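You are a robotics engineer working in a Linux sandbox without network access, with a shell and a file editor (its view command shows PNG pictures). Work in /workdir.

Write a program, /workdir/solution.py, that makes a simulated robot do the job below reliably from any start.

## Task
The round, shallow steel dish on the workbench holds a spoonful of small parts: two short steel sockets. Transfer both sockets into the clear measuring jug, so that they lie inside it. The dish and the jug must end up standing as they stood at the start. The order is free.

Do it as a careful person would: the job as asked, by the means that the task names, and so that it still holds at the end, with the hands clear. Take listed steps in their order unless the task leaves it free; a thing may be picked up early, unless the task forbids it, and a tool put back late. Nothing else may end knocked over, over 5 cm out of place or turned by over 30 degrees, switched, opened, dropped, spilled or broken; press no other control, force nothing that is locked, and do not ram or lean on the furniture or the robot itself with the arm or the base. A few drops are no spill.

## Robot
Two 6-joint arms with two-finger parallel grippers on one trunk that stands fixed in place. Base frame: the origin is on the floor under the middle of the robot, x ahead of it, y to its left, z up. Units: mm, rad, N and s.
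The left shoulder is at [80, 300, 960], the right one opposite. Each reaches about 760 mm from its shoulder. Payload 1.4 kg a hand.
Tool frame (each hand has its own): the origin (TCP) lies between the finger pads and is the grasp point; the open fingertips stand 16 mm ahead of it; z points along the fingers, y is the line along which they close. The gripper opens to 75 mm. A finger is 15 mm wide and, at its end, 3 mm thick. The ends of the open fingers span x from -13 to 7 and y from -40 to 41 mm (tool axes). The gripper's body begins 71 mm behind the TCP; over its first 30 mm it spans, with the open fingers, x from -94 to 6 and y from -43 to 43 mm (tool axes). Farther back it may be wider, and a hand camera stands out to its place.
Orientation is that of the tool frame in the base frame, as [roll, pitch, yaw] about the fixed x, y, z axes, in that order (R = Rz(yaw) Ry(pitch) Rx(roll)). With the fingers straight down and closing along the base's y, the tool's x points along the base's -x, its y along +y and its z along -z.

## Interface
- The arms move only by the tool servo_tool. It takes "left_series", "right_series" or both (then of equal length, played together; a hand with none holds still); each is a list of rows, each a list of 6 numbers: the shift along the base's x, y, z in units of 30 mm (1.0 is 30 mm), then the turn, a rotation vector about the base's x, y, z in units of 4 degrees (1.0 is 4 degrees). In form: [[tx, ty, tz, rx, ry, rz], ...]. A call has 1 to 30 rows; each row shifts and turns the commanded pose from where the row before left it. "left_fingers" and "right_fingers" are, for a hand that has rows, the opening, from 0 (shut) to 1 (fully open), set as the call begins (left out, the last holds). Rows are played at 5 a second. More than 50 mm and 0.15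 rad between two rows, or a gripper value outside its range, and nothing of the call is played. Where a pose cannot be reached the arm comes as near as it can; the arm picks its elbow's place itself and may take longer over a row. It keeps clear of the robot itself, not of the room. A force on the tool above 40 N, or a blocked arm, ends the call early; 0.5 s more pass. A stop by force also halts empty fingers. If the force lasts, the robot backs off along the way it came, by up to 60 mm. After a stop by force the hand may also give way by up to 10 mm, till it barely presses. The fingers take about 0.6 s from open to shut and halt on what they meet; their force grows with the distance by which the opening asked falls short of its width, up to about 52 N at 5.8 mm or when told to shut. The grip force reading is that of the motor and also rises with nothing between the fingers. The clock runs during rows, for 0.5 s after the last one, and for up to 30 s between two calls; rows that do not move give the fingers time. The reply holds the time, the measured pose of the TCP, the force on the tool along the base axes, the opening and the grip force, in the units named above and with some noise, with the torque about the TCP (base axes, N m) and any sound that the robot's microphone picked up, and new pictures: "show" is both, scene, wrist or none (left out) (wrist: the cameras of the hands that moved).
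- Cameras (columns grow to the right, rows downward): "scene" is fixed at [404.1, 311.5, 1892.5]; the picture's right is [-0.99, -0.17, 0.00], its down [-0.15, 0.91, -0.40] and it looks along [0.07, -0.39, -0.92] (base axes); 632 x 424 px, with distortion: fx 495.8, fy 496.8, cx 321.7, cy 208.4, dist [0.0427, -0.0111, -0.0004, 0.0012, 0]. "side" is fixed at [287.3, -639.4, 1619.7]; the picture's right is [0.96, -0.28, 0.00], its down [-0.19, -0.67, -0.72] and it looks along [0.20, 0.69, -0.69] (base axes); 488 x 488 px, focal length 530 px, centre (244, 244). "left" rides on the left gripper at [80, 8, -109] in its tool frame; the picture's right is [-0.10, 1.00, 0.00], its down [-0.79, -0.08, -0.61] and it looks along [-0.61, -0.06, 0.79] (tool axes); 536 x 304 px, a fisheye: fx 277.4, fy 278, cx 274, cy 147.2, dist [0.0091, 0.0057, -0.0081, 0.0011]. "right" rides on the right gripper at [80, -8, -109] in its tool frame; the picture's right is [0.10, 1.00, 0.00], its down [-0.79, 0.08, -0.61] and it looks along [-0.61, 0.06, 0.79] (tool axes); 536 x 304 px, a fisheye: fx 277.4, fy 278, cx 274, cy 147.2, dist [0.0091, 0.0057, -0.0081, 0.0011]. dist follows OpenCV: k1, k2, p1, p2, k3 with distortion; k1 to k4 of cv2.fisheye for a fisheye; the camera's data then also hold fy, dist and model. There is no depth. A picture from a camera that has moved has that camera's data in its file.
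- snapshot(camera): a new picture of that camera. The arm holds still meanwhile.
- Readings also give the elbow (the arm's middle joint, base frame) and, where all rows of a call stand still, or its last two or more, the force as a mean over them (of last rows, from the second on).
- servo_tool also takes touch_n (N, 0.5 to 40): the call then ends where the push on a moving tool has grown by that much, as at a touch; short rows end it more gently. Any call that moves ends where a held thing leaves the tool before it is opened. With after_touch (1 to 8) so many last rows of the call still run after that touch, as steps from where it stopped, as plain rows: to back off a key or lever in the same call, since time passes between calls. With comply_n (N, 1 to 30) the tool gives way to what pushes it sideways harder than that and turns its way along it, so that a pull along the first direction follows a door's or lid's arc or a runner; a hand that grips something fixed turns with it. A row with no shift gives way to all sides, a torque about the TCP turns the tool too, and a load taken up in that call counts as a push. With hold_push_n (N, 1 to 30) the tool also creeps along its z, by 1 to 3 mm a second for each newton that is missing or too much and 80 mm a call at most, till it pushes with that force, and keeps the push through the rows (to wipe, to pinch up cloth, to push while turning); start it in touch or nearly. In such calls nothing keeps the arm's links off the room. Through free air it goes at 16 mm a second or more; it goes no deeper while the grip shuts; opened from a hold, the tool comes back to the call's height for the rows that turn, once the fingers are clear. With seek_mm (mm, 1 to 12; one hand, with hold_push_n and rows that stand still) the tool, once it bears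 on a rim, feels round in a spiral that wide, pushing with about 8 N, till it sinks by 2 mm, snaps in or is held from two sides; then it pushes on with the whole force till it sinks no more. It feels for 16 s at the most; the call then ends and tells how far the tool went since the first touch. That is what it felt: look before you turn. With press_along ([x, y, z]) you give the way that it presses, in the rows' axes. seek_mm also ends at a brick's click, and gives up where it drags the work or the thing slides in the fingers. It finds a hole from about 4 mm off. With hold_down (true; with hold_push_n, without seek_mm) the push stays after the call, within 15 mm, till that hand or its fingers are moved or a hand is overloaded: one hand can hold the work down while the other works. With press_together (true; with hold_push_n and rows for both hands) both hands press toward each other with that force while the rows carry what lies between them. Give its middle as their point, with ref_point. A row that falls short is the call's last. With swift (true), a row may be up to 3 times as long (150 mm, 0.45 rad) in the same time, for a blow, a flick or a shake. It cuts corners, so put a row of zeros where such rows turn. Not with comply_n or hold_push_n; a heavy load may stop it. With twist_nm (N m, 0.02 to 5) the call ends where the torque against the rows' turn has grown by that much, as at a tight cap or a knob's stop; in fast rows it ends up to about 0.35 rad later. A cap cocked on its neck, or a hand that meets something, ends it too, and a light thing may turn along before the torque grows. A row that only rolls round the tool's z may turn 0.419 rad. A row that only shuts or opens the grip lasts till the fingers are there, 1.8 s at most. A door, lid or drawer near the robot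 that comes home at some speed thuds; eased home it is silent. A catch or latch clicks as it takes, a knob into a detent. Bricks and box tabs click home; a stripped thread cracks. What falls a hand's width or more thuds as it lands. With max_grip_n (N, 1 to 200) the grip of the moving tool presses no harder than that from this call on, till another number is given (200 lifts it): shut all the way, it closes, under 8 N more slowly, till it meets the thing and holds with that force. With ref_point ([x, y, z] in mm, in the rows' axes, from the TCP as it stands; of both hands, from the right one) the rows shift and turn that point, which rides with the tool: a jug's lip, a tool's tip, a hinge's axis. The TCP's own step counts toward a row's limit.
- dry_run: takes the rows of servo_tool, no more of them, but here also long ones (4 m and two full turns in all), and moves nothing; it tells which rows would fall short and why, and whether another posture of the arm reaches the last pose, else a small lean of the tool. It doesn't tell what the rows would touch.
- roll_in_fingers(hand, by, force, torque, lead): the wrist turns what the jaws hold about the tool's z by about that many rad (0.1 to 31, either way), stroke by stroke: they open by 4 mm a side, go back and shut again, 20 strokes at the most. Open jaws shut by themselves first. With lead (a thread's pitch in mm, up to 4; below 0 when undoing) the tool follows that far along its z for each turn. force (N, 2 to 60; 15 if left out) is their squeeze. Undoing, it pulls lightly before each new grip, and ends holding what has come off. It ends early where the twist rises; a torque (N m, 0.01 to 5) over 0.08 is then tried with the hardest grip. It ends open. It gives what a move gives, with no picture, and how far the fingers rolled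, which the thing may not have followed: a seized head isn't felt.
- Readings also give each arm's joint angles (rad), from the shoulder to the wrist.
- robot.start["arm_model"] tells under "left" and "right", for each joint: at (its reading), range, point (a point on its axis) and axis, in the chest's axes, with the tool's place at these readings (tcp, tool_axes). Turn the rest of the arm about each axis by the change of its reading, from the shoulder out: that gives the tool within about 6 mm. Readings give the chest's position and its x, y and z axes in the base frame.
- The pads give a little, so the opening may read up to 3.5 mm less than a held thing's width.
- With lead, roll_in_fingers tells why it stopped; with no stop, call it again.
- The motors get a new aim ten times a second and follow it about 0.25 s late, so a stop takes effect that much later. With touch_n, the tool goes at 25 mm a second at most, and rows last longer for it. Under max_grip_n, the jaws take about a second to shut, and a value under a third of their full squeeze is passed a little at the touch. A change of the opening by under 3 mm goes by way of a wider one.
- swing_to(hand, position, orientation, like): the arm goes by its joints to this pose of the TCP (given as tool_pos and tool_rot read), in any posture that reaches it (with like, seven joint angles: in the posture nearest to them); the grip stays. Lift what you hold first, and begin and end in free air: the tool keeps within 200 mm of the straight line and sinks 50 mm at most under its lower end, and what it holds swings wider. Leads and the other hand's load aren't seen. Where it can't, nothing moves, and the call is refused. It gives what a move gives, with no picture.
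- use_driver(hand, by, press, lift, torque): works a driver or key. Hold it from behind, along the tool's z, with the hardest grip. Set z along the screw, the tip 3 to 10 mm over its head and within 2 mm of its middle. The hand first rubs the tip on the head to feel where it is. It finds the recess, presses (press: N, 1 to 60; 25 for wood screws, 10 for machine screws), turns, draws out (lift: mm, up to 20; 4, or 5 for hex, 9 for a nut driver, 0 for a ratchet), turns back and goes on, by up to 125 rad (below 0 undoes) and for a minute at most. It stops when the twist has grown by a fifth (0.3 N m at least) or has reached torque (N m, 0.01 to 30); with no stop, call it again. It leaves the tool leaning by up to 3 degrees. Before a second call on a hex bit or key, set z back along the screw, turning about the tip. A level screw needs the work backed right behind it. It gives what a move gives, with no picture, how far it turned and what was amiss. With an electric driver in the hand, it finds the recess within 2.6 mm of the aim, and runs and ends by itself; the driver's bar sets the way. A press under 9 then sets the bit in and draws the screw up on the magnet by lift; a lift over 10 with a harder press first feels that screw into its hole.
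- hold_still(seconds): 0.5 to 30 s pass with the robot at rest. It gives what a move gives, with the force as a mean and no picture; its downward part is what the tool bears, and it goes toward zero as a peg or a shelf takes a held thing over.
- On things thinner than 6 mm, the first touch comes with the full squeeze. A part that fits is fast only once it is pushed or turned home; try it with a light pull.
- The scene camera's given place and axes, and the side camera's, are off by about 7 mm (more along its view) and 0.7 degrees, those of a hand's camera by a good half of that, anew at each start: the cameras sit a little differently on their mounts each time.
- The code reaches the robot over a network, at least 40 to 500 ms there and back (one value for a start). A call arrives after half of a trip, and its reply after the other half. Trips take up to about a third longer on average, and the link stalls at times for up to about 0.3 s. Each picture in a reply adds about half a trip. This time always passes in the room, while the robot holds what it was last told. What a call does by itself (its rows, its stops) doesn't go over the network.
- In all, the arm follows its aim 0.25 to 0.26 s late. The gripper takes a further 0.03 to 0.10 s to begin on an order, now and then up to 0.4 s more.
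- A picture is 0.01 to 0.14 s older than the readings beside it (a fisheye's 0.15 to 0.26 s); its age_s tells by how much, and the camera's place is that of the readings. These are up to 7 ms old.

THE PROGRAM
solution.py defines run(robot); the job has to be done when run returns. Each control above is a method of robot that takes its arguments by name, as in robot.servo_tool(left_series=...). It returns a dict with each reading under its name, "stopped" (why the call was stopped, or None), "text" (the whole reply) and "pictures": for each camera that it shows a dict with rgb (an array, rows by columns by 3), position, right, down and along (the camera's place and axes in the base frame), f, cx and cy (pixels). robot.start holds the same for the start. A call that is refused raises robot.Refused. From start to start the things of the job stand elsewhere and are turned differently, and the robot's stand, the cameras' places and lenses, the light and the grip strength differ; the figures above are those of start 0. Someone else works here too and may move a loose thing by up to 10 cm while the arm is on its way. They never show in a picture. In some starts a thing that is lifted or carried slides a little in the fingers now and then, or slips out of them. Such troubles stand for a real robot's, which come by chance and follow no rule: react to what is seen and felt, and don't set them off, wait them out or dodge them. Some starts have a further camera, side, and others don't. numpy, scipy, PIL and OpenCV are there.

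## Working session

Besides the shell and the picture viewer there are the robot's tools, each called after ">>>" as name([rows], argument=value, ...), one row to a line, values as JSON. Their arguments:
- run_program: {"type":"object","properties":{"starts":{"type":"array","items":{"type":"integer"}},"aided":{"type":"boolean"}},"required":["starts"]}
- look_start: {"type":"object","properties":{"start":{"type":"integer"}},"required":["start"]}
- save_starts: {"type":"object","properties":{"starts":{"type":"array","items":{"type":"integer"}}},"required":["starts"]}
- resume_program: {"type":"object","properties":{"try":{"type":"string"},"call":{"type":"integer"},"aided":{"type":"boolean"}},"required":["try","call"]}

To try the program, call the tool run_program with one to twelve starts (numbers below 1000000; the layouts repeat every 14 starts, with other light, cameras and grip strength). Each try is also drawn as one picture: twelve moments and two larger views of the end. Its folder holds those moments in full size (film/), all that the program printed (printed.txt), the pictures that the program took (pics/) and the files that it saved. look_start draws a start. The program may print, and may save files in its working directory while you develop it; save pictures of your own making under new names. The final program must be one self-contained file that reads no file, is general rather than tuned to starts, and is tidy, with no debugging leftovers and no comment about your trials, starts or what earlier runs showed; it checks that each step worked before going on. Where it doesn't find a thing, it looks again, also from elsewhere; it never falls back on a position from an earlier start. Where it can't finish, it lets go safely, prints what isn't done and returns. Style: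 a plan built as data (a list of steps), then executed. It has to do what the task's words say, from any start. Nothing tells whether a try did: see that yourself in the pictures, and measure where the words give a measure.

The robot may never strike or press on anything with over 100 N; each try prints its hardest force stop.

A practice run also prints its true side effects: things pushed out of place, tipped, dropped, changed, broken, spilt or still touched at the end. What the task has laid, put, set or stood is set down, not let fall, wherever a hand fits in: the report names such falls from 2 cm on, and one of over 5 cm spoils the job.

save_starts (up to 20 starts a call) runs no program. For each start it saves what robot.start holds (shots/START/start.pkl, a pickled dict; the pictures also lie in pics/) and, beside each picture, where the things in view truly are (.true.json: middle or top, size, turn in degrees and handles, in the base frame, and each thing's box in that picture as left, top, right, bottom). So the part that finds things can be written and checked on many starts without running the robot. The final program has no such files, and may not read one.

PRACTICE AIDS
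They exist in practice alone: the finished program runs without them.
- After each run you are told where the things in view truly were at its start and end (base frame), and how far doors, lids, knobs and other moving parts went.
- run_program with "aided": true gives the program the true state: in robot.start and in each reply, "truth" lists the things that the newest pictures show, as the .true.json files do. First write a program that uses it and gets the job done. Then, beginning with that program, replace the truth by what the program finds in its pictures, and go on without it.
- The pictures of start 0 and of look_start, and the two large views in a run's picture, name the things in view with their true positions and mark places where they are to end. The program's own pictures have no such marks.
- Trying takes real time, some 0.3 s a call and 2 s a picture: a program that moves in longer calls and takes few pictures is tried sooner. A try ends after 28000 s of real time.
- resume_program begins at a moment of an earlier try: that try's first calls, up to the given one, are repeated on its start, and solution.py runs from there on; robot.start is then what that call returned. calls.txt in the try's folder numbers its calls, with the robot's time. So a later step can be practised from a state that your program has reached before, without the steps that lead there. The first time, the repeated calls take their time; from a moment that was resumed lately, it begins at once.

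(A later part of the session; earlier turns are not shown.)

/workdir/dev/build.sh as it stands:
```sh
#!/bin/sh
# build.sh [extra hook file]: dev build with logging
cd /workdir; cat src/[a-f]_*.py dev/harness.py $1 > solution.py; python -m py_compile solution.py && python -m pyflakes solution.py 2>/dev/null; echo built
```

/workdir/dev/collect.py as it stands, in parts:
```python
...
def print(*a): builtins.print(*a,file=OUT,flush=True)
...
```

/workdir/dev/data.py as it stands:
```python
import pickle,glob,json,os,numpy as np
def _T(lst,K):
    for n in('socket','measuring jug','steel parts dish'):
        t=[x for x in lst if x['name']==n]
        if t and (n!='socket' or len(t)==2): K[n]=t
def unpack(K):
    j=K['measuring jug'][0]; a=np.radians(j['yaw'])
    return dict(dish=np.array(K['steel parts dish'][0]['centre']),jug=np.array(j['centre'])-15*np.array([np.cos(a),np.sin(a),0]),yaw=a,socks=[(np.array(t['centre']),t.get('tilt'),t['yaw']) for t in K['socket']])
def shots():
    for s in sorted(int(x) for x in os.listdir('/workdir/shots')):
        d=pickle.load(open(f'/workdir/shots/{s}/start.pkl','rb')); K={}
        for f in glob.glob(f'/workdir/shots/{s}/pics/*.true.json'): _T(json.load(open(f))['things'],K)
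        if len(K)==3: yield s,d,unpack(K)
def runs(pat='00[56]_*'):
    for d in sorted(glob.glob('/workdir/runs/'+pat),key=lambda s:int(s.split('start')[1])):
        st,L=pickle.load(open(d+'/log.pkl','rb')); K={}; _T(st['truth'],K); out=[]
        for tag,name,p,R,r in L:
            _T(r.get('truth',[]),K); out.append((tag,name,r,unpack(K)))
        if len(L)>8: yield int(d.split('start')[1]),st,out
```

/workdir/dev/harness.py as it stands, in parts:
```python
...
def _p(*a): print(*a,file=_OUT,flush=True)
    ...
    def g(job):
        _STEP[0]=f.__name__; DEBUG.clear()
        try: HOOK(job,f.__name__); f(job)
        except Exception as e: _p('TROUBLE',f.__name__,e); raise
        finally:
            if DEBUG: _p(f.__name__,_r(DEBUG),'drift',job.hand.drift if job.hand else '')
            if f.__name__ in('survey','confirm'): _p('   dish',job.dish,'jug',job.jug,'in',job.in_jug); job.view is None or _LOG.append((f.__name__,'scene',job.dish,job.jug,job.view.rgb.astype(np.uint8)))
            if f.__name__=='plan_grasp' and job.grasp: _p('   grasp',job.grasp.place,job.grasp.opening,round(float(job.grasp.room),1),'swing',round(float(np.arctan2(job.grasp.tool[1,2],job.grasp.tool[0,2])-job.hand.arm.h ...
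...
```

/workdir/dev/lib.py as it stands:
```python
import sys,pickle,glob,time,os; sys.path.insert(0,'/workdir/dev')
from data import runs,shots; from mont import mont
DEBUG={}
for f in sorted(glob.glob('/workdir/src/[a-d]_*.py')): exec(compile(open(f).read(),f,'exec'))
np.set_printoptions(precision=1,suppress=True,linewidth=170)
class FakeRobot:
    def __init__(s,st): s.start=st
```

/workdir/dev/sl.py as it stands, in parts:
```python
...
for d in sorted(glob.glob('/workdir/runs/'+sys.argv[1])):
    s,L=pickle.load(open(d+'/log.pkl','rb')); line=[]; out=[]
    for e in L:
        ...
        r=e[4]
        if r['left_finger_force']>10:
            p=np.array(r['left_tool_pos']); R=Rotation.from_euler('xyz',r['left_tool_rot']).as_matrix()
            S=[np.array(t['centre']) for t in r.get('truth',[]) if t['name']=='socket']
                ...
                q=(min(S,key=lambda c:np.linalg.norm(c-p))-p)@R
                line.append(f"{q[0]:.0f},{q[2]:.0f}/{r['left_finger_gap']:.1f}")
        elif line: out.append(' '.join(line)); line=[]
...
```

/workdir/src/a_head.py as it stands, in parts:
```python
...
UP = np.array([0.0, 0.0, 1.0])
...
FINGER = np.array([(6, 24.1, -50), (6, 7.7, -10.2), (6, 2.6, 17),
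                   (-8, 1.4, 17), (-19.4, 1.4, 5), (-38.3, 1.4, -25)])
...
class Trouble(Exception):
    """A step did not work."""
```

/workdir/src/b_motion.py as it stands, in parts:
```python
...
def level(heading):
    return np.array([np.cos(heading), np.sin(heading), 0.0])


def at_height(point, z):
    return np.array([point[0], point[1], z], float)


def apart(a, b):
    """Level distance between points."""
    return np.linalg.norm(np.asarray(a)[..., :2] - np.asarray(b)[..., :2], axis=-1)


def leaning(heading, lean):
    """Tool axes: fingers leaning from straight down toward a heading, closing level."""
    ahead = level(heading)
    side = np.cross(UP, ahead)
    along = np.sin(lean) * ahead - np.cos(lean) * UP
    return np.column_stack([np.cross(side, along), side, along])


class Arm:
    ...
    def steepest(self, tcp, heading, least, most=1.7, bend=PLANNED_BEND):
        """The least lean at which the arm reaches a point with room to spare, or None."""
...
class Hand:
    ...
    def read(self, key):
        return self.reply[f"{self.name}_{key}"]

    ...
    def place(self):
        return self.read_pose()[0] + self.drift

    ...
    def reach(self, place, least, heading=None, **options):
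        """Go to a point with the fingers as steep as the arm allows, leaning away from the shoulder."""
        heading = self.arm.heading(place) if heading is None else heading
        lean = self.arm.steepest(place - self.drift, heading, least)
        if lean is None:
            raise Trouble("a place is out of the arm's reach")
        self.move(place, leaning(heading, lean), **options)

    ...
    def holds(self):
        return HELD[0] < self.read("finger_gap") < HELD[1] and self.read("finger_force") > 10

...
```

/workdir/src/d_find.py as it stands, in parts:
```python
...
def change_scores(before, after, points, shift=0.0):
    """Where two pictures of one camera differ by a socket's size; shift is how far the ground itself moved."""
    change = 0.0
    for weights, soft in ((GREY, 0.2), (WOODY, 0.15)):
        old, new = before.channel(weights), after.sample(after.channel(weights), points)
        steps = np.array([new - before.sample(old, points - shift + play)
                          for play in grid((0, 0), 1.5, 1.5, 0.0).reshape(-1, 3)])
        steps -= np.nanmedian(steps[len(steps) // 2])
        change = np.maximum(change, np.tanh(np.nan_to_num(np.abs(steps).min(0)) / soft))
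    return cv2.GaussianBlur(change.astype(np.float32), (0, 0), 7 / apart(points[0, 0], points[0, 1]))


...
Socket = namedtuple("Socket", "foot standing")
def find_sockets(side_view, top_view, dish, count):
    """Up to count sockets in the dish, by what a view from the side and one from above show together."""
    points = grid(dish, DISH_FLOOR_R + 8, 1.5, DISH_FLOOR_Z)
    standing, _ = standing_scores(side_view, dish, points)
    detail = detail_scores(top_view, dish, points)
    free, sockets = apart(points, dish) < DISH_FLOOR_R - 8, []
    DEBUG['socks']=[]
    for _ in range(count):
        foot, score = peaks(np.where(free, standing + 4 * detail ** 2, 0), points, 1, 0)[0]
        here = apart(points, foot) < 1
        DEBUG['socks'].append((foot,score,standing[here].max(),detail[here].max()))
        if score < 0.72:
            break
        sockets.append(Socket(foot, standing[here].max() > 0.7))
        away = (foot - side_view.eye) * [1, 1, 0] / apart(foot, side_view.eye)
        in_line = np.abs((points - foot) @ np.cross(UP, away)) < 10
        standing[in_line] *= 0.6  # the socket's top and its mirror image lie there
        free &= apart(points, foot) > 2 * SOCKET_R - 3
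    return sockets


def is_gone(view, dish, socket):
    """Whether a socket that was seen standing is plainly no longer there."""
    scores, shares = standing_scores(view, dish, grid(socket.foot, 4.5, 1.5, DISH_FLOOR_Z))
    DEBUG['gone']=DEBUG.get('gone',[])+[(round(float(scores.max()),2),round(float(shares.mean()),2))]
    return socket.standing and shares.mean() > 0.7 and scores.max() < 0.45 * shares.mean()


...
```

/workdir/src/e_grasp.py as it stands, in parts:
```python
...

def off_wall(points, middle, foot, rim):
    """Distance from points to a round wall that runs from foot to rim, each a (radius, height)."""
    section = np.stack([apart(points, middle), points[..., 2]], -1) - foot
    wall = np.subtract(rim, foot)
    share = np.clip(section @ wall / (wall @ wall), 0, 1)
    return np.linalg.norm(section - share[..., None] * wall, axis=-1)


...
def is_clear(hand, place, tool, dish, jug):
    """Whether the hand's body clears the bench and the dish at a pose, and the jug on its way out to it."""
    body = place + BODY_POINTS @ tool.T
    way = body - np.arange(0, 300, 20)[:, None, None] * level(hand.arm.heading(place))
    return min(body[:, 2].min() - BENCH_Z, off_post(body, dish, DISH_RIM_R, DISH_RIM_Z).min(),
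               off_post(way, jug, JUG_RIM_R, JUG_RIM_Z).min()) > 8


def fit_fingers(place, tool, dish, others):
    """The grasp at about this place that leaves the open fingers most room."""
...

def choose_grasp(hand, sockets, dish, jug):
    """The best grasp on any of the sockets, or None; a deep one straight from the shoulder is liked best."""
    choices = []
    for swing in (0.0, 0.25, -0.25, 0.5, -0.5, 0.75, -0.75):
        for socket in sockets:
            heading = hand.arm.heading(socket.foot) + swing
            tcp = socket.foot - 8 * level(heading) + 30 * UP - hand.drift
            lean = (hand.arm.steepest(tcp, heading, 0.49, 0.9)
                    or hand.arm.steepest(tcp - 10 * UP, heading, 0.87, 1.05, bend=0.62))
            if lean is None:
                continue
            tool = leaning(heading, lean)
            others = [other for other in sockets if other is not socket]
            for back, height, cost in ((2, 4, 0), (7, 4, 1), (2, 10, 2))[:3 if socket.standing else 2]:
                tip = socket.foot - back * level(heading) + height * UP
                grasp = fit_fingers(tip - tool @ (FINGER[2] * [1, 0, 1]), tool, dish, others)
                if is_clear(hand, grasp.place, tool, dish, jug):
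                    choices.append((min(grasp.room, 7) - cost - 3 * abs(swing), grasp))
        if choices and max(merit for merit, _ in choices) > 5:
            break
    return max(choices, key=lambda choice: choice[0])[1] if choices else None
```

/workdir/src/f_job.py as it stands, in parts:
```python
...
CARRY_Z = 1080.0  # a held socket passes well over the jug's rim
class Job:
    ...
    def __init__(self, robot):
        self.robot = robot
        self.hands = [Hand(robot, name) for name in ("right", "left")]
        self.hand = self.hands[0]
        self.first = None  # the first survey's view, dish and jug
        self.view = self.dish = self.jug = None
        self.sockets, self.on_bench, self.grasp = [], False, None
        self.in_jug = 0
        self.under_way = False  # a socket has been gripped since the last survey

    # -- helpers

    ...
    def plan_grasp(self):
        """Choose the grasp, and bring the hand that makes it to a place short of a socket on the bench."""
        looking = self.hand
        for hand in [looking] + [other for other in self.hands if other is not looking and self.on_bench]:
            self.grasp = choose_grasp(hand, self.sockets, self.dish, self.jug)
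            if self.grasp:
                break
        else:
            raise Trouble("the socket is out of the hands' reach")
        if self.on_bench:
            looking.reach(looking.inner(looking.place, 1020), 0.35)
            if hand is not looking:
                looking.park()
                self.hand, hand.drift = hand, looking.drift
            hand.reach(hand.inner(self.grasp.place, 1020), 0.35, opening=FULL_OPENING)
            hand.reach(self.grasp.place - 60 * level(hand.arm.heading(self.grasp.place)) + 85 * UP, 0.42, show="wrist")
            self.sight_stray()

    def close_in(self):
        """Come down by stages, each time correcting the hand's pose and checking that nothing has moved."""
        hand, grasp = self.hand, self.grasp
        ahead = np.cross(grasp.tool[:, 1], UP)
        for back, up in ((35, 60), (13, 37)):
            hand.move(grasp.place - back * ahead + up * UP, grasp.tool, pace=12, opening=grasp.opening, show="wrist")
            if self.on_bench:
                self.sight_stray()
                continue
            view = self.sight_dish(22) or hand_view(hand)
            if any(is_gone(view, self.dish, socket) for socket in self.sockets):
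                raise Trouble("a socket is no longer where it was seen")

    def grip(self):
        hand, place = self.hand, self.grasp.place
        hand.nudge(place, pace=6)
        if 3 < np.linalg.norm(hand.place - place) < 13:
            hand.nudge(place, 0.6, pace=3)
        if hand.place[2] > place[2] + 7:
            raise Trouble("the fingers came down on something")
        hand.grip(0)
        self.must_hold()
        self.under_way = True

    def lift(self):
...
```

```bash
cd /workdir && cat > dev/gr.py <<'E'
"""one line per grasp attempt"""
import sys,re,glob
for d in sorted(glob.glob('/workdir/runs/'+sys.argv[1])):
    print(d); line=''; 
    for l in open(d+'/trace.txt'):
        if l.startswith('   look_for') : tr=l[l.index('[(['):].strip() if '[([' in l else ''
        if l.startswith('look_for'):
            if line: print(line)
            m=re.search(r"'socks': (.*?\]\])[,}]",l); s=re.search(r"'stray': (.*?\])[,}] ",l)
            line=(tr.replace('.0','')+' S '+(m.group(1).replace(', 894.0','') if m else '')+(' stray'+l[l.index("'stray'")+8:l.index('}')] if "'stray'" in l else '')).replace(', ',',')
        if l.startswith('   grasp'): line+=' G'+re.sub(r'\s+',' ',l[8:].strip())
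        if "'spot'" in l: line+=' spot'+l[l.index("'spot'")+7:l.index('}')].replace(', ',',')
        if l.startswith('close_in') and "'gone'" in l: line+=' gone'+l[l.index("'gone'")+7:l.index('}')].replace(', ',',')
        if l.startswith('   grip'): g=re.search(r'at (\[.*?\]).*lean (\d+).*gap ([\d.]+)',l); last=f' at{g.group(1)} L{g.group(2)} gap {g.group(3)}'
        if l.startswith('   grip') : line=line.split(' at[')[0]+last
        if l.startswith('TROUBLE'): line+=' !'+l[8:34].strip()
    print(line)
E
python dev/gr.py '015_start4[18]'
```

```text
/workdir/runs/015_start41
[([671,145,908],0),([671,195,908],0)] S [[[670.0,208.5],1.66,0.59,0.52],[[674.5,154.5],1.29,0.78,0.36]] G[660.7 206.9 914.6] 46.0 6.2 swing 0.0 gone [[0.41,0.66],[0.66,0.91],[0.36,0.55],[0.57,0.83]] at[663.7 206.4 918.4] L42 gap 19.8
[([671,145,908],0),([676,-95,894],90)] S [[[674.5,154.5],1.42,0.86,0.38]] G[665.6 160.7 914.1] 48.0 6.2 swing -0.01 gone [[0.66,0.82],[0.6,0.74]] at[667.5 158.4 915. ] L46 gap 22.1 !lift staged drop
[([693,135,905],90),([676,-95,894],90)] S [[[692.5,150.0],2.5,0.77,0.66]] G[682.4 156. 913.5] 49.0 6.8 swing -0.01 !close_in a socket is no lo gone [[0.29,0.93]]
[([693,135,905],90),([676,-95,894],90)] S [[[691.0,150.0],2.44,0.69,0.66]] G[680.9 156. 913.5] 49.0 6.9 swing -0.01 gone [[0.55,0.97],[0.25,0.87]] at[683.6 155.2 917.2] L50 gap 11.9 !grip no socket is between
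[([702,142,905],90),([676,-95,894],90)] S [[[701.5,157.5],2.64,0.71,0.7]] G[691.1 161.9 913.5] 52.0 9.7 swing -0.0 !close_in a socket is no lo gone [[0.59,1.0],[0.38,1.0]]
[([702,142,905],90),([676,-95,894],90)] S [[[701.5,156.5],2.61,0.71,0.69]] G[691.1 160.9 913.5] 52.0 9.7 swing -0.0 !close_in a socket is no lo gone [[0.63,1.0],[0.42,1.0]]
[([702,142,905],90),([676,-95,894],90)] S [[[700.0,156.0],2.75,0.8,0.7]] G[689.6 160.9 913.5] 51.0 9.5 swing -0.0 !close_in a socket is no lo gone [[0.57,1.0],[0.28,1.0]]
[([702,142,905],90),([676,-95,894],90)] S [[[701.5,156.0],2.63,0.7,0.7]] G[691.2 160.9 913.5] 51.0 9.2 swing -0.0 gone [[0.62,1.0],[0.43,1.0]] at[694.6 159.1 913.9] L50 gap 25.0 !lift staged drop
[([706,144,905],90),([676,-95,894],90)] S [[[704.5,158.0],2.53,0.72,0.67]] G[694.1 162.3 913.5] 52.0 10.2 swing -0.0 !close_in a socket is no lo gone [[0.56,1.0],[0.4,1.0]]
[([706,144,905],90),([676,-95,894],90)] S [[[704.5,159.0],2.49,0.69,0.67]] G[694.1 163.3 913.5] 52.0 10.2 swing -0.0 gone [[0.52,1.0],[0.31,1.0]] at[695.7 162.4 914.2] L50 gap 12.4 !grip no socket is between
[([719,148,905],90),([676,-95,894],90)] S [[[718.0,163.5],2.25,0.59,0.64]] G[707.1 168.3 913.2] 51.0 9.1 swing -0.0 gone [[0.47,1.0],[0.36,1.0]] at[709.5 167.6 915.4] L52 gap 12.1 !grip no socket is between
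[([721,148,905],90),([676,-95,894],90)] S [[[721.5,161.0],2.32,0.69,0.64]] G[710.2 166.4 912.9] 50.0 8.0 swing -0.0 gone [[0.45,1.0],[0.44,1.0]] at[711.9 166.7 916.8] L54 gap 11.9 !grip no socket is between
[([727,154,905],90),([676,-95,894],90)] S [[[726.0,168.5],2.44,0.77,0.65]] G[714.3 172.3 912.9] 51.0 9.0 swing -0.0 !close_in a socket is no lo gone [[0.5,0.93],[0.44,1.0]]
[([727,154,905],90),([676,-95,894],90)] S [[[726.0,168.5],2.42,0.74,0.65]] G[714.3 172.3 912.9] 51.0 9.0 swing -0.0 !close_in a socket is no lo gone [[0.4,1.0]]
[([727,154,905],90),([676,-95,894],90)] S [[[726.0,168.5],2.41,0.74,0.65]] G[714.3 172.3 912.9] 51.0 9.0 swing -0.0 !close_in a socket is no lo gone [[0.4,1.0]]
/workdir/runs/015_start48
[([618,95,908],0),([618,145,908],0)] S [[[622.0,142.0],1.07,0.91,0.2],[[623.5,91.0],1.01,0.86,0.2]] G[616.3 143.6 915.6] 48.0 9.8 swing 0.0 gone [[0.81,0.92],[0.8,1.0],[0.69,0.86],[0.82,0.97]] at[618.4 139.4 913.4] L32 gap 20.2 !lift staged drop
[([618,95,908],0),([626,144,908],0)] S [[[633.5,143.0],1.1,0.91,0.22],[[624.5,92.0],0.99,0.83,0.2]] G[627. 144.2 915.4] 49.0 11.0 swing 0.0 gone [[0.93,1.0],[0.83,1.0],[0.89,1.0],[0.87,1.0]] at[629.6 143.2 913.4] L34 gap 20.2 !lift staged drop
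[([618,95,908],0),([653,153,904],90)] S [[[657.5,152.0],2.04,0.79,0.56],[[624.5,92.0],1.02,0.84,0.21]] G[618.8 97.3 915.3] 50.0 8.5 swing -0.01 gone [[0.76,1.0],[0.86,1.0],[0.76,1.0],[0.82,1.0]] at[622.1  95.4 913.4] L36 gap 25.4 !lift staged drop
[([613,123,905],90),([653,153,904],90)] S [[[657.5,152.0],2.05,0.8,0.56],[[620.0,114.5],1.38,0.42,0.49]] G[613.3 115.1 915.4] 53.0 10.9 swing 0.0 gone [[0.79,1.0],[0.58,1.0],[0.75,0.92],[0.66,0.97]] at[616.2 113.7 918. ] L34 gap 33.2 !grip no socket is between
[([610,116,905],90),([653,153,904],90)] S [[[656.5,151.0],2.03,0.8,0.55],[[617.5,106.0],1.42,0.52,0.47]] G[611.6 109.1 915.4] 54.0 12.4 swing -0.0 gone [[0.82,1.0],[0.77,1.0],[0.76,0.97],[0.73,0.99]] at[613.8 107.6 914. ] L34 gap 33.7 !grip no socket is between
[([607,112,905],90),([653,153,904],90)] S [[[656.5,151.0],2.02,0.8,0.55],[[616.0,103.0],1.42,0.57,0.46]] G[610.3 106.6 915.4] 53.0 10.7 swing -0.0 gone [[0.79,1.0],[0.7,0.99],[0.73,0.99],[0.68,0.96]] at[612.8 103.7 912.8] L34 gap 26.7 !lift staged drop
[([595,111,905],76),([653,154,904],90)] S [[[656.5,151.0],2.07,0.82,0.56],[[596.5,103.0],1.54,0.49,0.51]] G[648.1 143. 913.5] 50.0 7.8 swing 0.77 !close_in a socket is no lo gone [[0.63,1.0],[0.14,0.06],[0.34,1.0]]
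[([595,111,905],76),([653,154,904],90)] S [[[659.0,153.5],2.07,0.77,0.57],[[597.5,104.0],1.54,0.48,0.52]] G[650.9 145. 913.5] 49.0 7.0 swing 0.77 !close_in a socket is no lo gone [[0.62,1.0],[0.15,0.07],[0.42,1.0]]
[([595,111,905],76),([653,154,904],90)] S [[[657.5,153.5],2.04,0.78,0.56],[[597.5,104.0],1.56,0.51,0.51]] G[649.4 145. 913.5] 49.0 7.3 swing 0.77 !close_in a socket is no lo gone [[0.66,1.0],[0.24,0.17],[0.34,1.0]]
[([595,111,905],76),([653,154,904],90)] S [[[657.5,152.0],2.09,0.81,0.57],[[597.5,104.0],1.59,0.54,0.51]] G[649.2 143.9 913.5] 50.0 7.9 swing 0.77 !close_in a socket is no lo gone [[0.63,1.0],[0.24,0.13],[0.38,1.0]]
[([595,111,905],76),([653,154,904],90)] S [[[656.5,152.5],2.07,0.81,0.56],[[596.5,103.0],1.54,0.51,0.51]] G[648.4 144. 913.5] 49.0 7.2 swing 0.77 !close_in a socket is no lo gone [[0.67,1.0],[0.35,0.28],[0.39,1.0]]
[([595,111,905],76),([653,154,904],90)] S [[[659.0,153.5],2.09,0.8,0.57],[[597.5,104.0],1.63,0.59,0.51]] G[650.9 145. 913.5] 49.0 7.0 swing 0.77 !close_in a socket is no lo gone [[0.62,1.0],[0.17,0.04],[0.4,1.0]]
[([595,111,905],76),([653,154,904],90)] S [[[657.5,153.5],2.06,0.8,0.56],[[597.5,104.0],1.63,0.59,0.51]] G[649.4 145. 913.5] 49.0 7.3 swing 0.77 !close_in a socket is no lo gone [[0.63,1.0],[0.28,0.17],[0.41,1.0]]
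[([595,111,905],76),([653,154,904],90)] S [[[656.0,152.0],2.06,0.82,0.56],[[597.5,104.0],1.66,0.61,0.51]] G[648.4 145.9 914.6] 48.0 6.3 swing 0.51 gone [[0.7,1.0],[0.55,0.4],[0.68,1.0],[0.74,0.56]] at[651.  146.  914.5] L42 gap 22.8 !lift staged drop
```

```bash
cd /workdir/dev && cat > ly.py <<'E'
from lib import *
from PIL import Image
ims=[];k=0
for d in sorted(glob.glob('/workdir/runs/015_*')):
    s,L=pickle.load(open(d+'/log.pkl','rb')); L=[e for e in L if e[1]=='left']; pic=None
    for i,e in enumerate(L):
        r=e[4]
        if e[0]=='close_in': pic=r['pictures']['left']['rgb']
        if e[0]=='grip' and r['left_finger_force']>10:
            p=np.array(r['left_tool_pos']); R=Rotation.from_euler('xyz',r['left_tool_rot']).as_matrix()
            def near(r):
                S=[t for t in r.get('truth',[]) if t['name']=='socket']; return min(S,key=lambda t:np.linalg.norm(t['centre']-p)) if S else None
            a,b=near(L[i-1][4]),near(r)
            if a and b and a['tilt']>45:
                head=np.degrees(np.arctan2(R[1,2],R[0,2]))
                print(k,d[-2:],'gap',r['left_finger_gap'],'rel yaw',round((a['yaw']-head)%180),'->',round((b['yaw']-head)%180),'tilt',b['tilt'],'moved',np.subtract(b['centre'],a['centre']),'size',a['size'])
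                im=np.ascontiguousarray(pic[70:250,184:364]); im=cv2.resize(im,None,fx=1.3,fy=1.3,interpolation=cv2.INTER_CUBIC)
                cv2.putText(im,f"{k}: {r['left_finger_gap']}",(4,18),0,0.6,(255,255,0),2); ims.append(im); k+=1
while len(ims)%6: ims.append(ims[0]*0)
Image.fromarray(np.vstack([np.hstack(ims[i:i+6]) for i in range(0,len(ims),6)])).save('m0.png')
E
python ly.py
```

```text
0 41 gap 11.9 rel yaw 86 -> 78 tilt 78 moved [6. 5. 3.] size [26.0, 23.0, 28.0]
1 41 gap 25.0 rel yaw 91 -> 89 tilt 89 moved [2. 3. 0.] size [26.0, 23.0, 28.0]
2 41 gap 12.4 rel yaw 92 -> 81 tilt 84 moved [11.  0.  2.] size [26.0, 23.0, 28.0]
3 41 gap 12.1 rel yaw 87 -> 88 tilt 90 moved [6. 4. 2.] size [26.0, 23.0, 28.0]
4 41 gap 11.9 rel yaw 101 -> 89 tilt 90 moved [5. 3. 2.] size [26.0, 23.0, 28.0]
5 46 gap 23.1 rel yaw 125 -> 85 tilt 91 moved [-2. -4.  1.] size [24.0, 21.0, 28.0]
6 46 gap 19.6 rel yaw 168 -> 178 tilt 176 moved [0. 2. 1.] size [24.0, 21.0, 28.0]
7 46 gap 20.0 rel yaw 164 -> 179 tilt 174 moved [-2. -2.  1.] size [24.0, 21.0, 28.0]
8 47 gap 26.8 rel yaw 175 -> 179 tilt 89 moved [ 2. -6.  0.] size [26.0, 23.0, 28.0]
9 47 gap 26.8 rel yaw 167 -> 8 tilt 88 moved [ 5. -5.  0.] size [26.0, 23.0, 28.0]
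10 47 gap 27.8 rel yaw 19 -> 2 tilt 84 moved [-1. -4.  1.] size [26.0, 23.0, 28.0]
11 47 gap 23.0 rel yaw 76 -> 78 tilt 90 moved [ 0. -1.  1.] size [24.0, 21.0, 28.0]
12 48 gap 33.2 rel yaw 35 -> 26 tilt 87 moved [-3. -8.  0.] size [26.0, 23.0, 28.0]
13 48 gap 33.7 rel yaw 31 -> 13 tilt 82 moved [-3. -6.  0.] size [26.0, 23.0, 28.0]
14 48 gap 26.7 rel yaw 28 -> 169 tilt 85 moved [-11.   0.   4.] size [26.0, 23.0, 28.0]
15 48 gap 22.8 rel yaw 98 -> 96 tilt 89 moved [ 1. -4.  1.] size [24.0, 21.0, 28.0]
```

View /workdir/dev/m0.png

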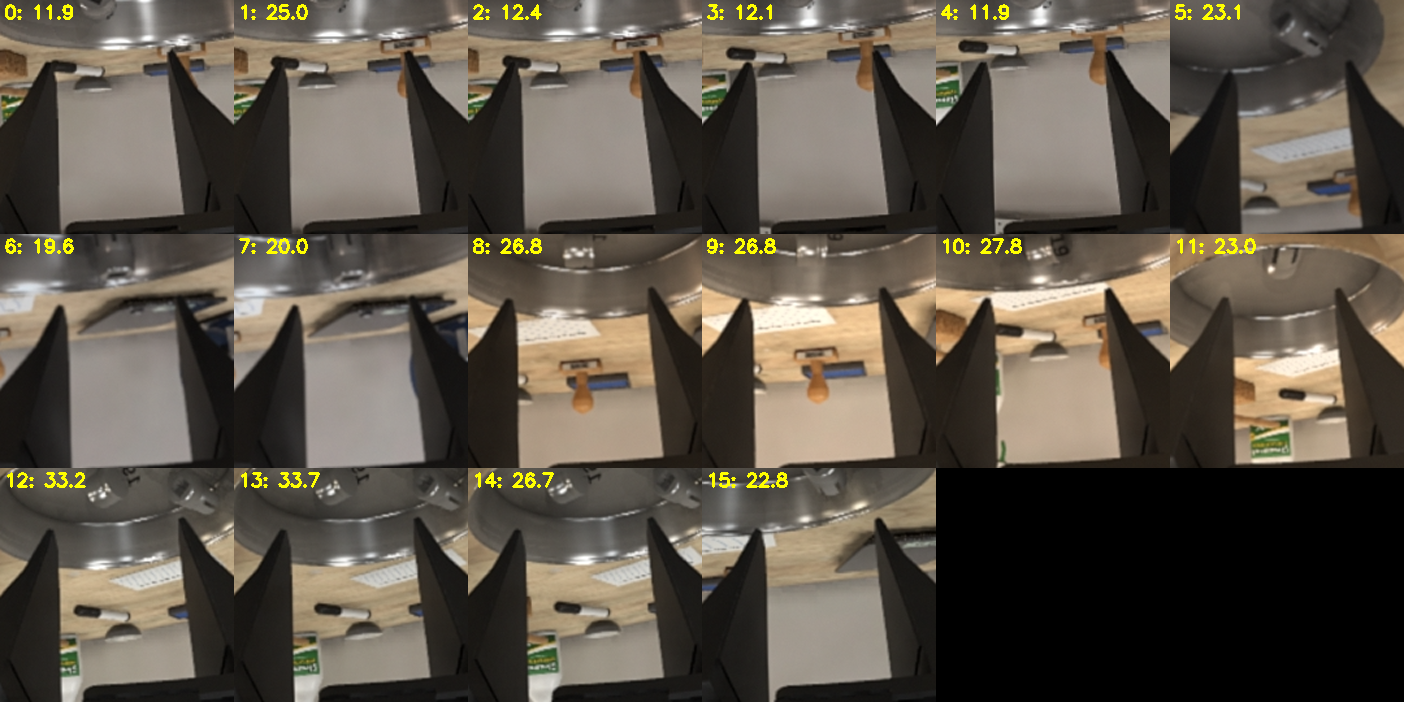

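```bash
cd /workdir && python - <<'E'
p='src/e_grasp.py'; s=open(p).read()
old=s[s.index('def choose_grasp'):]
s=s.replace(old,'''def choose_grasp(hand, sockets, dish, jug, misses):
    """The best grasp on any of the sockets, or None.

    A deep one straight from the shoulder is liked best; after misses, a deeper one from another side.
    """
    liked, deeper, choices = (0.0, 0.5, -0.5)[misses % 3], min(2 * misses, 4), []
    for swing in sorted(np.arange(-0.75, 0.8, 0.25), key=lambda swing: abs(swing - liked)):
        for socket in sockets:
            heading = hand.arm.heading(socket.foot) + swing
            tcp = socket.foot - 8 * level(heading) + 30 * UP - hand.drift
            lean = (hand.arm.steepest(tcp, heading, 0.49, 0.9)
                    or hand.arm.steepest(tcp - 10 * UP, heading, 0.87, 1.05, bend=0.62))
            if lean is None:
                continue
            tool = leaning(heading, lean)
            others = [other for other in sockets if other is not socket]
            for back, height, cost in STANDING_TIPS if socket.standing else LYING_TIPS:
                tip = socket.foot - back * level(heading) + height * UP
                grasp = fit_fingers(tip - tool @ (FINGER[2] * [1, 0, 1]), tool, dish, others)
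                if is_clear(hand, grasp.place, tool, dish, jug):
                    merit = min(grasp.room, 7) - cost - 3 * abs(swing - liked)
                    choices.append((merit, grasp._replace(place=grasp.place - deeper * UP)))
        if choices and max(merit for merit, _ in choices) > 5:
            break
    return max(choices, key=lambda choice: choice[0])[1] if choices else None


''')
s=s.replace('''

def off_wall''','''
# Where the fingertips may go: (short of the socket's middle, above its foot, cost of that choice).
STANDING_TIPS = [(2, 4, 0), (7, 4, 1), (2, 10, 2)]
LYING_TIPS = [(1, 1, 0), (6, 1, 1), (1, 5, 3)]


def off_wall''',1)
open(p,'w').write(s)
p='src/d_find.py'; s=open(p).read()
s=s.replace("Socket(foot, standing[here].max() > 0.7)","Socket(foot, standing[here].max() > 0.7 and detail[here].max() < 0.55)")
open(p,'w').write(s)
p='src/f_job.py'; s=open(p).read()
s=s.replace('''        self.in_jug = 0
''','''        self.in_jug = 0
        self.misses = 0         # grips in a row that caught no socket
        self.doubted = []       # sockets that seemed gone from near by; if found there again, they were not
''')
s=s.replace("choose_grasp(hand, self.sockets, self.dish, self.jug)","choose_grasp(hand, self.sockets, self.dish, self.jug, self.misses)")
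s=s.replace('''            if any(is_gone(view, self.dish, socket) for socket in self.sockets):
                raise Trouble("a socket is no longer where it was seen")
''','''            for socket in self.sockets:
                if is_gone(view, self.dish, socket) and all(apart(socket.foot, foot) > 7 for foot in self.doubted):
                    self.doubted.append(socket.foot)
                    raise Trouble("a socket is no longer where it was seen")
''')
s=s.replace('''        hand, place = self.hand, self.grasp.place
        hand.nudge''','''        hand, place = self.hand, self.grasp.place
        self.misses += 1
        hand.nudge''')
s=s.replace('''        if hand.place[2] > place[2] + 7:''','''        if hand.place[2] > self.sockets[0].foot[2] + 36:''')
s=s.replace('''        self.under_way = True
''','''        self.misses, self.under_way = 0, True
''')
open(p,'w').write(s)
E
cat > dev/hook_bench.py <<'E'

_N=[0]; _rng=np.random.default_rng(int(_t.time()))
def HOOK(job,name):
    h=job.hand
    if name=='carry' and _N[0]<3 and h.holds() and job.in_jug==1:
        _N[0]+=1
        a=_rng.uniform(0.38,0.55); p=at_height((1-a)*job.dish+a*job.jug,CARRY_Z)
        h.reach(p,0.7,pace=18); h.grip(32); h.grip(0); _p('STAGED drop at',h.place)
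        raise Trouble('staged drop')
E
sh dev/build.sh dev/hook_bench.py; python dev/gr.py '015_start47' | sed -n 3,5p; grep -B4 "came down" runs/015_start47/trace.txt | cut -c1-200
```

```text
built
[([608,242,908],0),([610,292,908],0)] S [[[605.0,245.0],1.66,0.99,0.41],[[608.0,297.5],1.27,0.94,0.29]] G[600.4 246.5 915.8] 46.0 8.3 swing -0.0 gone [[0.99,1.0],[0.89,1.0],[0.98,1.0],[0.89,1.0]] at[603.2 244.8 912.7] L28 gap 21.8 !lift staged drop
[([613,266,905],81),([610,294,908],0)] S [[[608.0,262.0],1.65,0.61,0.51],[[606.5,298.0],1.27,0.87,0.32]] G[601.8 300.5 915.8] 39.0 3.6 swing -0.0 gone [[0.77,1.0],[0.88,0.99],[0.78,1.0],[0.86,0.96]] at[609.1 301.2 933.2] L28 gap 38.6 !grip the fingers came down
[([625,263,905],90),([610,294,908],0)] S [[[623.0,261.5],1.83,0.83,0.5],[[606.5,299.0],1.24,0.88,0.3]] G[601.8 301. 915.8] 40.0 5.0 swing -0.0 gone [[0.8,1.0],[0.89,1.0],[0.74,0.91],[0.83,0.95]] at[605.5 300.6 918.2] L28 gap 19.9 !lift staged drop
   close_in l 78.7 at [565.6 300.  980.1] trail [-1.2 -0.6  4.2] lean 28 q4 0.986 F [2.1, -0.3, 1.5] gap 38.6   [([613.0, 266.0, 905.0], 81), ([610.0, 294.0, 908.0], 0)]
   close_in l 80.5 at [584.9 300.7 956.1] trail [-3.9  0.1  3.3] lean 28 q4 0.878 F [-7.7, 0.1, -2.1] gap 38.6   [([613.0, 266.0, 905.0], 81), ([610.0, 294.0, 908.0], 0)]
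close_in {'score': 0.7, 'share': 0.86, 'shift': [1.36, 1.54], 'gone': [[0.77, 1.0], [0.88, 0.99], [0.78, 1.0], [0.86, 0.96]]} drift [-6.1  4.8  7.9]
   grip l 83.3 at [609.1 301.2 933.2] trail [ 3.4  0.8 20.7] lean 28 q4 0.873 F [-6.1, 0.6, 2.0] gap 38.6   [([623.0, 264.0, 905.0], 90), ([610.0, 294.0, 908.0], 0)]
TROUBLE grip the fingers came down on something
```

>>> run_program(starts=[56,57,58,60,63,64], aided=true)

```text
start 56: the program ran to its end; ended at 325 s after 139 calls; force stops 0; side effects: socket on the floor; socket was dropped, not set down; picture: runs/016_start56/film.png
truly, at the start (base frame, mm): socket middle [550.0, 195.0, 908.0], turned -180.0 degrees; measuring jug middle [582.0, -155.0, 952.0], turned -44.0 degrees; socket middle [550.0, 245.0, 908.0], turned -180.0 degrees; steel parts dish middle [560.0, 220.0, 901.0], turned 180.0 degrees; vernier caliper middle [645.0, 550.0, 882.0], turned -90.0 degrees; caliper slide middle [655.0, 616.0, 884.0], slid to 20.0 (shut 0.0, open 150.0); oiling brush middle [826.0, -310.0, 888.0], turned -175.0 degrees; sanding block middle [766.0, -50.0, 895.0], turned -100.0 degrees; parts scale tare button middle [840.0, 365.0, 899.0], slid to -0.0 (shut 0.0, open 2.0); batch card middle [826.0, 170.0, 881.0], turned -85.0 degrees
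truly, at the end (base frame, mm): socket middle [244.0, -84.0, 11.0], turned -176.0 degrees; measuring jug middle [582.0, -155.0, 952.0], turned -44.0 degrees; socket middle [546.0, -128.0, 894.0], turned 70.0 degrees; steel parts dish middle [560.0, 220.0, 901.0], turned -180.0 degrees; vernier caliper middle [645.0, 550.0, 882.0], turned -90.0 degrees; caliper slide middle [655.0, 616.0, 884.0], slid to 20.0 (shut 0.0, open 150.0)
truly, parts that move: caliper slide slides from 0 (shut) to 150 (open) mm: 20 at the start, 20 to 20 on the way, 20 at the end; parts scale tare button slides from 0 (shut) to 2 (open) mm: -0 at the start, -0 to -0 on the way, -0 at the end; middle workbench drawer slides from 0 (shut) to 565 (open) mm: 0 at the start, 0 to 0 on the way, 0 at the end
close_in: a socket is no longer where it was seen
carry: staged drop
look_for_sockets: no socket is seen, in the dish or on the bench
look_for_sockets: no socket is seen, in the dish or on the bench
look_for_sockets: no socket is seen, in the dish or on the bench
look_for_sockets: no socket is seen, in the dish or on the bench
look_for_sockets: no socket is seen, in the dish or on the bench
look_for_sockets: no socket is seen, in the dish or on the bench
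look_for_sockets: no socket is seen, in the dish or on the bench
look_for_sockets: no socket is seen, in the dish or on the bench
look_for_sockets: no socket is seen, in the dish or on the bench
look_for_sockets: no socket is seen, in the dish or on the bench
look_for_sockets: no socket is seen, in the dish or on the bench
look_for_sockets: no socket is seen, in the dish or on the bench
Not done: pick up the second socket; put the second socket into the jug.

start 57: the program ran to its end; ended at 481 s after 166 calls; force stops 0; side effects: none; picture: runs/016_start57/film.png
truly, at the start (base frame, mm): socket middle [610.0, 189.0, 908.0], turned -180.0 degrees; measuring jug middle [639.0, -83.0, 952.0], turned 78.0 degrees; socket middle [610.0, 239.0, 908.0], turned -180.0 degrees; steel parts dish middle [620.0, 214.0, 901.0], turned 180.0 degrees; vernier caliper middle [645.0, 500.0, 882.0], turned -90.0 degrees; caliper slide middle [655.0, 566.0, 884.0], slid to 20.0 (shut 0.0, open 150.0); parts scale tare button middle [840.0, 315.0, 899.0], slid to -0.0 (shut 0.0, open 2.0); middle workbench drawer middle [745.0, -50.0, 755.0], slid to 0.0 (shut 0.0, open 565.0)
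truly, at the end (base frame, mm): socket middle [625.0, -82.0, 895.0], turned -107.0 degrees; measuring jug middle [641.0, -85.0, 952.0], turned 74.0 degrees; socket middle [690.0, 37.0, 890.0], turned 168.0 degrees; vernier caliper middle [645.0, 500.0, 882.0], turned -90.0 degrees; caliper slide middle [655.0, 566.0, 884.0], slid to 20.0 (shut 0.0, open 150.0); steel parts dish middle [620.0, 214.0, 901.0], turned 180.0 degrees
truly, parts that move: caliper slide slides from 0 (shut) to 150 (open) mm: 20 at the start, 20 to 20 on the way, 20 at the end; parts scale tare button slides from 0 (shut) to 2 (open) mm: -0 at the start, -0 to -0 on the way, -0 at the end; middle workbench drawer slides from 0 (shut) to 565 (open) mm: 0 at the start, 0 to 0 on the way, 0 at the end; left workbench drawer slides from 0 (shut) to 565 (open) mm: 0 at the start, 0 to 0 on the way, 0 at the end
carry: staged drop
grip: no socket is between the fingers
grip: no socket is between the fingers
grip: no socket is between the fingers
plan_grasp: the socket is out of the hands' reach
plan_grasp: the socket is out of the hands' reach
plan_grasp: the socket is out of the hands' reach
plan_grasp: the socket is out of the hands' reach
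plan_grasp: the socket is out of the hands' reach
plan_grasp: the socket is out of the hands' reach
plan_grasp: the socket is out of the hands' reach
plan_grasp: the socket is out of the hands' reach
plan_grasp: the socket is out of the hands' reach
plan_grasp: the socket is out of the hands' reach
Not done: pick up the second socket; put the second socket into the jug.

start 58: the program ran to its end; ended at 419 s after 138 calls; force stops 0; side effects: none; picture: runs/016_start58/film.png
truly, at the start (base frame, mm): socket middle [610.0, 39.0, 908.0], turned -180.0 degrees; measuring jug middle [563.0, -251.0, 952.0], turned -5.0 degrees; socket middle [610.0, 89.0, 908.0], turned -180.0 degrees; vernier caliper middle [645.0, 450.0, 882.0], turned -90.0 degrees; steel parts dish middle [620.0, 64.0, 901.0], turned 180.0 degrees; caliper slide middle [655.0, 516.0, 884.0], slid to 20.0 (shut 0.0, open 150.0); left workbench drawer middle [745.0, 505.0, 755.0], slid to 0.0 (shut 0.0, open 565.0); parts scale tare button middle [840.0, 265.0, 899.0], slid to -0.0 (shut 0.0, open 2.0)
truly, at the end (base frame, mm): socket middle [674.0, -5.0, 891.0], turned 133.0 degrees; measuring jug middle [562.0, -251.0, 952.0], turned -5.0 degrees; socket middle [533.0, -240.0, 898.0], turned 11.0 degrees; caliper slide middle [655.0, 516.0, 884.0], slid to 20.0 (shut 0.0, open 150.0); vernier caliper middle [645.0, 450.0, 882.0], turned -90.0 degrees
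truly, parts that move: caliper slide slides from 0 (shut) to 150 (open) mm: 20 at the start, 20 to 20 on the way, 20 at the end; left workbench drawer slides from 0 (shut) to 565 (open) mm: 0 at the start, 0 to 0 on the way, 0 at the end; parts scale tare button slides from 0 (shut) to 2 (open) mm: -0 at the start, -0 to -0 on the way, -0 at the end; middle workbench drawer slides from 0 (shut) to 565 (open) mm: 0 at the start, 0 to 0 on the way, 0 at the end
carry: staged drop
plan_grasp: the socket is out of the hands' reach
plan_grasp: the socket is out of the hands' reach
plan_grasp: the socket is out of the hands' reach
plan_grasp: the socket is out of the hands' reach
plan_grasp: the socket is out of the hands' reach
plan_grasp: the socket is out of the hands' reach
plan_grasp: the socket is out of the hands' reach
plan_grasp: the socket is out of the hands' reach
plan_grasp: the socket is out of the hands' reach
plan_grasp: the socket is out of the hands' reach
plan_grasp: the socket is out of the hands' reach
plan_grasp: the socket is out of the hands' reach
plan_grasp: the socket is out of the hands' reach
Not done: pick up the second socket; put the second socket into the jug.

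start 60: the program ran to its end; ended at 447 s after 184 calls; force stops 0; side effects: none; picture: runs/016_start60/film.png
truly, at the start (base frame, mm): socket middle [589.0, 95.0, 908.0], turned -180.0 degrees; measuring jug middle [612.0, -165.0, 952.0], turned 178.0 degrees; socket middle [589.0, 145.0, 908.0], turned -180.0 degrees; steel parts dish middle [599.0, 120.0, 901.0], turned 180.0 degrees; vernier caliper middle [695.0, 450.0, 882.0], turned -90.0 degrees; caliper slide middle [705.0, 516.0, 884.0], slid to 20.0 (shut 0.0, open 150.0); sanding block middle [805.0, -150.0, 895.0], turned -100.0 degrees
truly, at the end (base frame, mm): socket middle [630.0, -147.0, 895.0], turned 66.0 degrees; measuring jug middle [612.0, -165.0, 952.0], turned 179.0 degrees; socket middle [567.0, 47.0, 890.0], turned 25.0 degrees; caliper slide middle [705.0, 516.0, 884.0], slid to 20.0 (shut 0.0, open 150.0); vernier caliper middle [695.0, 450.0, 882.0], turned -90.0 degrees
truly, parts that move: caliper slide slides from 0 (shut) to 150 (open) mm: 20 at the start, 20 to 20 on the way, 20 at the end; parts scale tare button slides from 0 (shut) to 2 (open) mm: -0 at the start, -0 to -0 on the way, -0 at the end; middle workbench drawer slides from 0 (shut) to 565 (open) mm: 0 at the start, 0 to 0 on the way, 0 at the end; left workbench drawer slides from 0 (shut) to 565 (open) mm: 0 at the start, 0 to 0 on the way, 0 at the end
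close_in: a socket is no longer where it was seen
carry: staged drop
lift: a move ended early: stopped in row 9 (left hand): the held thing left the tool; the commanded pose is now the measured one
plan_grasp: the hand camera does not see the socket on the bench
plan_grasp: the hand camera does not see the socket on the bench
plan_grasp: the hand camera does not see the socket on the bench
plan_grasp: the hand camera does not see the socket on the bench
plan_grasp: the hand camera does not see the socket on the bench
plan_grasp: the hand camera does not see the socket on the bench
plan_grasp: the hand camera does not see the socket on the bench
plan_grasp: the hand camera does not see the socket on the bench
plan_grasp: the hand camera does not see the socket on the bench
plan_grasp: the hand camera does not see the socket on the bench
plan_grasp: the hand camera does not see the socket on the bench
Not done: pick up the second socket; put the second socket into the jug.

start 63: the program ran to its end; ended at 540 s after 209 calls; force stops 1, the hardest at 40 N; side effects: none; picture: runs/016_start63/film.png
truly, at the start (base frame, mm): socket middle [610.0, 204.0, 908.0], turned -180.0 degrees; measuring jug middle [568.0, -111.0, 952.0], turned 152.0 degrees; socket middle [610.0, 254.0, 908.0], turned -180.0 degrees; steel parts dish middle [620.0, 229.0, 901.0], turned 180.0 degrees; vernier caliper middle [645.0, 500.0, 882.0], turned -90.0 degrees; caliper slide middle [655.0, 566.0, 884.0], slid to 20.0 (shut 0.0, open 150.0); parts scale tare button middle [840.0, 315.0, 899.0], slid to -0.0 (shut 0.0, open 2.0); middle workbench drawer middle [745.0, -50.0, 755.0], slid to 0.0 (shut 0.0, open 565.0)
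truly, at the end (base frame, mm): socket middle [644.0, 24.0, 891.0], turned -103.0 degrees; measuring jug middle [568.0, -111.0, 952.0], turned 152.0 degrees; socket middle [555.0, -103.0, 894.0], turned 52.0 degrees; vernier caliper middle [645.0, 500.0, 882.0], turned -90.0 degrees; caliper slide middle [655.0, 566.0, 884.0], slid to 20.0 (shut 0.0, open 150.0); steel parts dish middle [620.0, 229.0, 901.0], turned -180.0 degrees
truly, parts that move: caliper slide slides from 0 (shut) to 150 (open) mm: 20 at the start, 20 to 20 on the way, 20 at the end; parts scale tare button slides from 0 (shut) to 2 (open) mm: -0 at the start, -0 to -0 on the way, -0 at the end; middle workbench drawer slides from 0 (shut) to 565 (open) mm: 0 at the start, 0 to 0 on the way, 0 at the end; left workbench drawer slides from 0 (shut) to 565 (open) mm: 0 at the start, 0 to 0 on the way, 0 at the end
carry: staged drop
carry: staged drop
carry: staged drop
close_in: the hand camera does not see the socket on the bench
close_in: the hand camera does not see the socket on the bench
close_in: a move ended early: stopped in row 6 (left hand): the force on the tool passed its limit at 40 N (the readings are from after the stop); the commanded pose is now the measured one
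close_in: the hand camera does not see the socket on the bench
close_in: the hand camera does not see the socket on the bench
close_in: the hand camera does not see the socket on the bench
close_in: the hand camera does not see the socket on the bench
close_in: the hand camera does not see the socket on the bench
grip: a move ended early: stopped in row 10 (left hand): the arm was blocked (hand on something outside); the commanded pose is now the measured one
look_for_sockets: the dish is no longer where it was seen
look_for_sockets: the dish is no longer where it was seen
Not done: pick up the second socket; put the second socket into the jug.

start 64: the program ran to its end; ended at 357 s after 148 calls; force stops 0; side effects: none; picture: runs/016_start64/film.png
truly, at the start (base frame, mm): socket middle [610.0, 219.0, 908.0], turned -180.0 degrees; measuring jug middle [588.0, -89.0, 952.0], turned 41.0 degrees; socket middle [610.0, 269.0, 908.0], turned -180.0 degrees; steel parts dish middle [620.0, 244.0, 901.0], turned 180.0 degrees; vernier caliper middle [645.0, 500.0, 882.0], turned -90.0 degrees; caliper slide middle [655.0, 566.0, 884.0], slid to 20.0 (shut 0.0, open 150.0); parts scale tare button middle [840.0, 315.0, 899.0], slid to -0.0 (shut 0.0, open 2.0); middle workbench drawer middle [745.0, -50.0, 755.0], slid to 0.0 (shut 0.0, open 565.0)
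truly, at the end (base frame, mm): socket middle [573.0, -91.0, 895.0], turned -55.0 degrees; measuring jug middle [588.0, -89.0, 952.0], turned 41.0 degrees; socket middle [569.0, -128.0, 894.0], turned -178.0 degrees; vernier caliper middle [645.0, 500.0, 882.0], turned -90.0 degrees; caliper slide middle [655.0, 566.0, 884.0], slid to 20.0 (shut 0.0, open 150.0); steel parts dish middle [620.0, 244.0, 901.0], turned 180.0 degrees
truly, parts that move: caliper slide slides from 0 (shut) to 150 (open) mm: 20 at the start, 20 to 20 on the way, 20 at the end; parts scale tare button slides from 0 (shut) to 2 (open) mm: -0 at the start, -0 to -0 on the way, -0 at the end; middle workbench drawer slides from 0 (shut) to 565 (open) mm: 0 at the start, 0 to 0 on the way, 0 at the end; left workbench drawer slides from 0 (shut) to 565 (open) mm: 0 at the start, 0 to 0 on the way, 0 at the end
carry: staged drop
carry: staged drop
carry: staged drop
grip: no socket is between the fingers
grip: no socket is between the fingers
grip: no socket is between the fingers
Both sockets lie in the jug.
```

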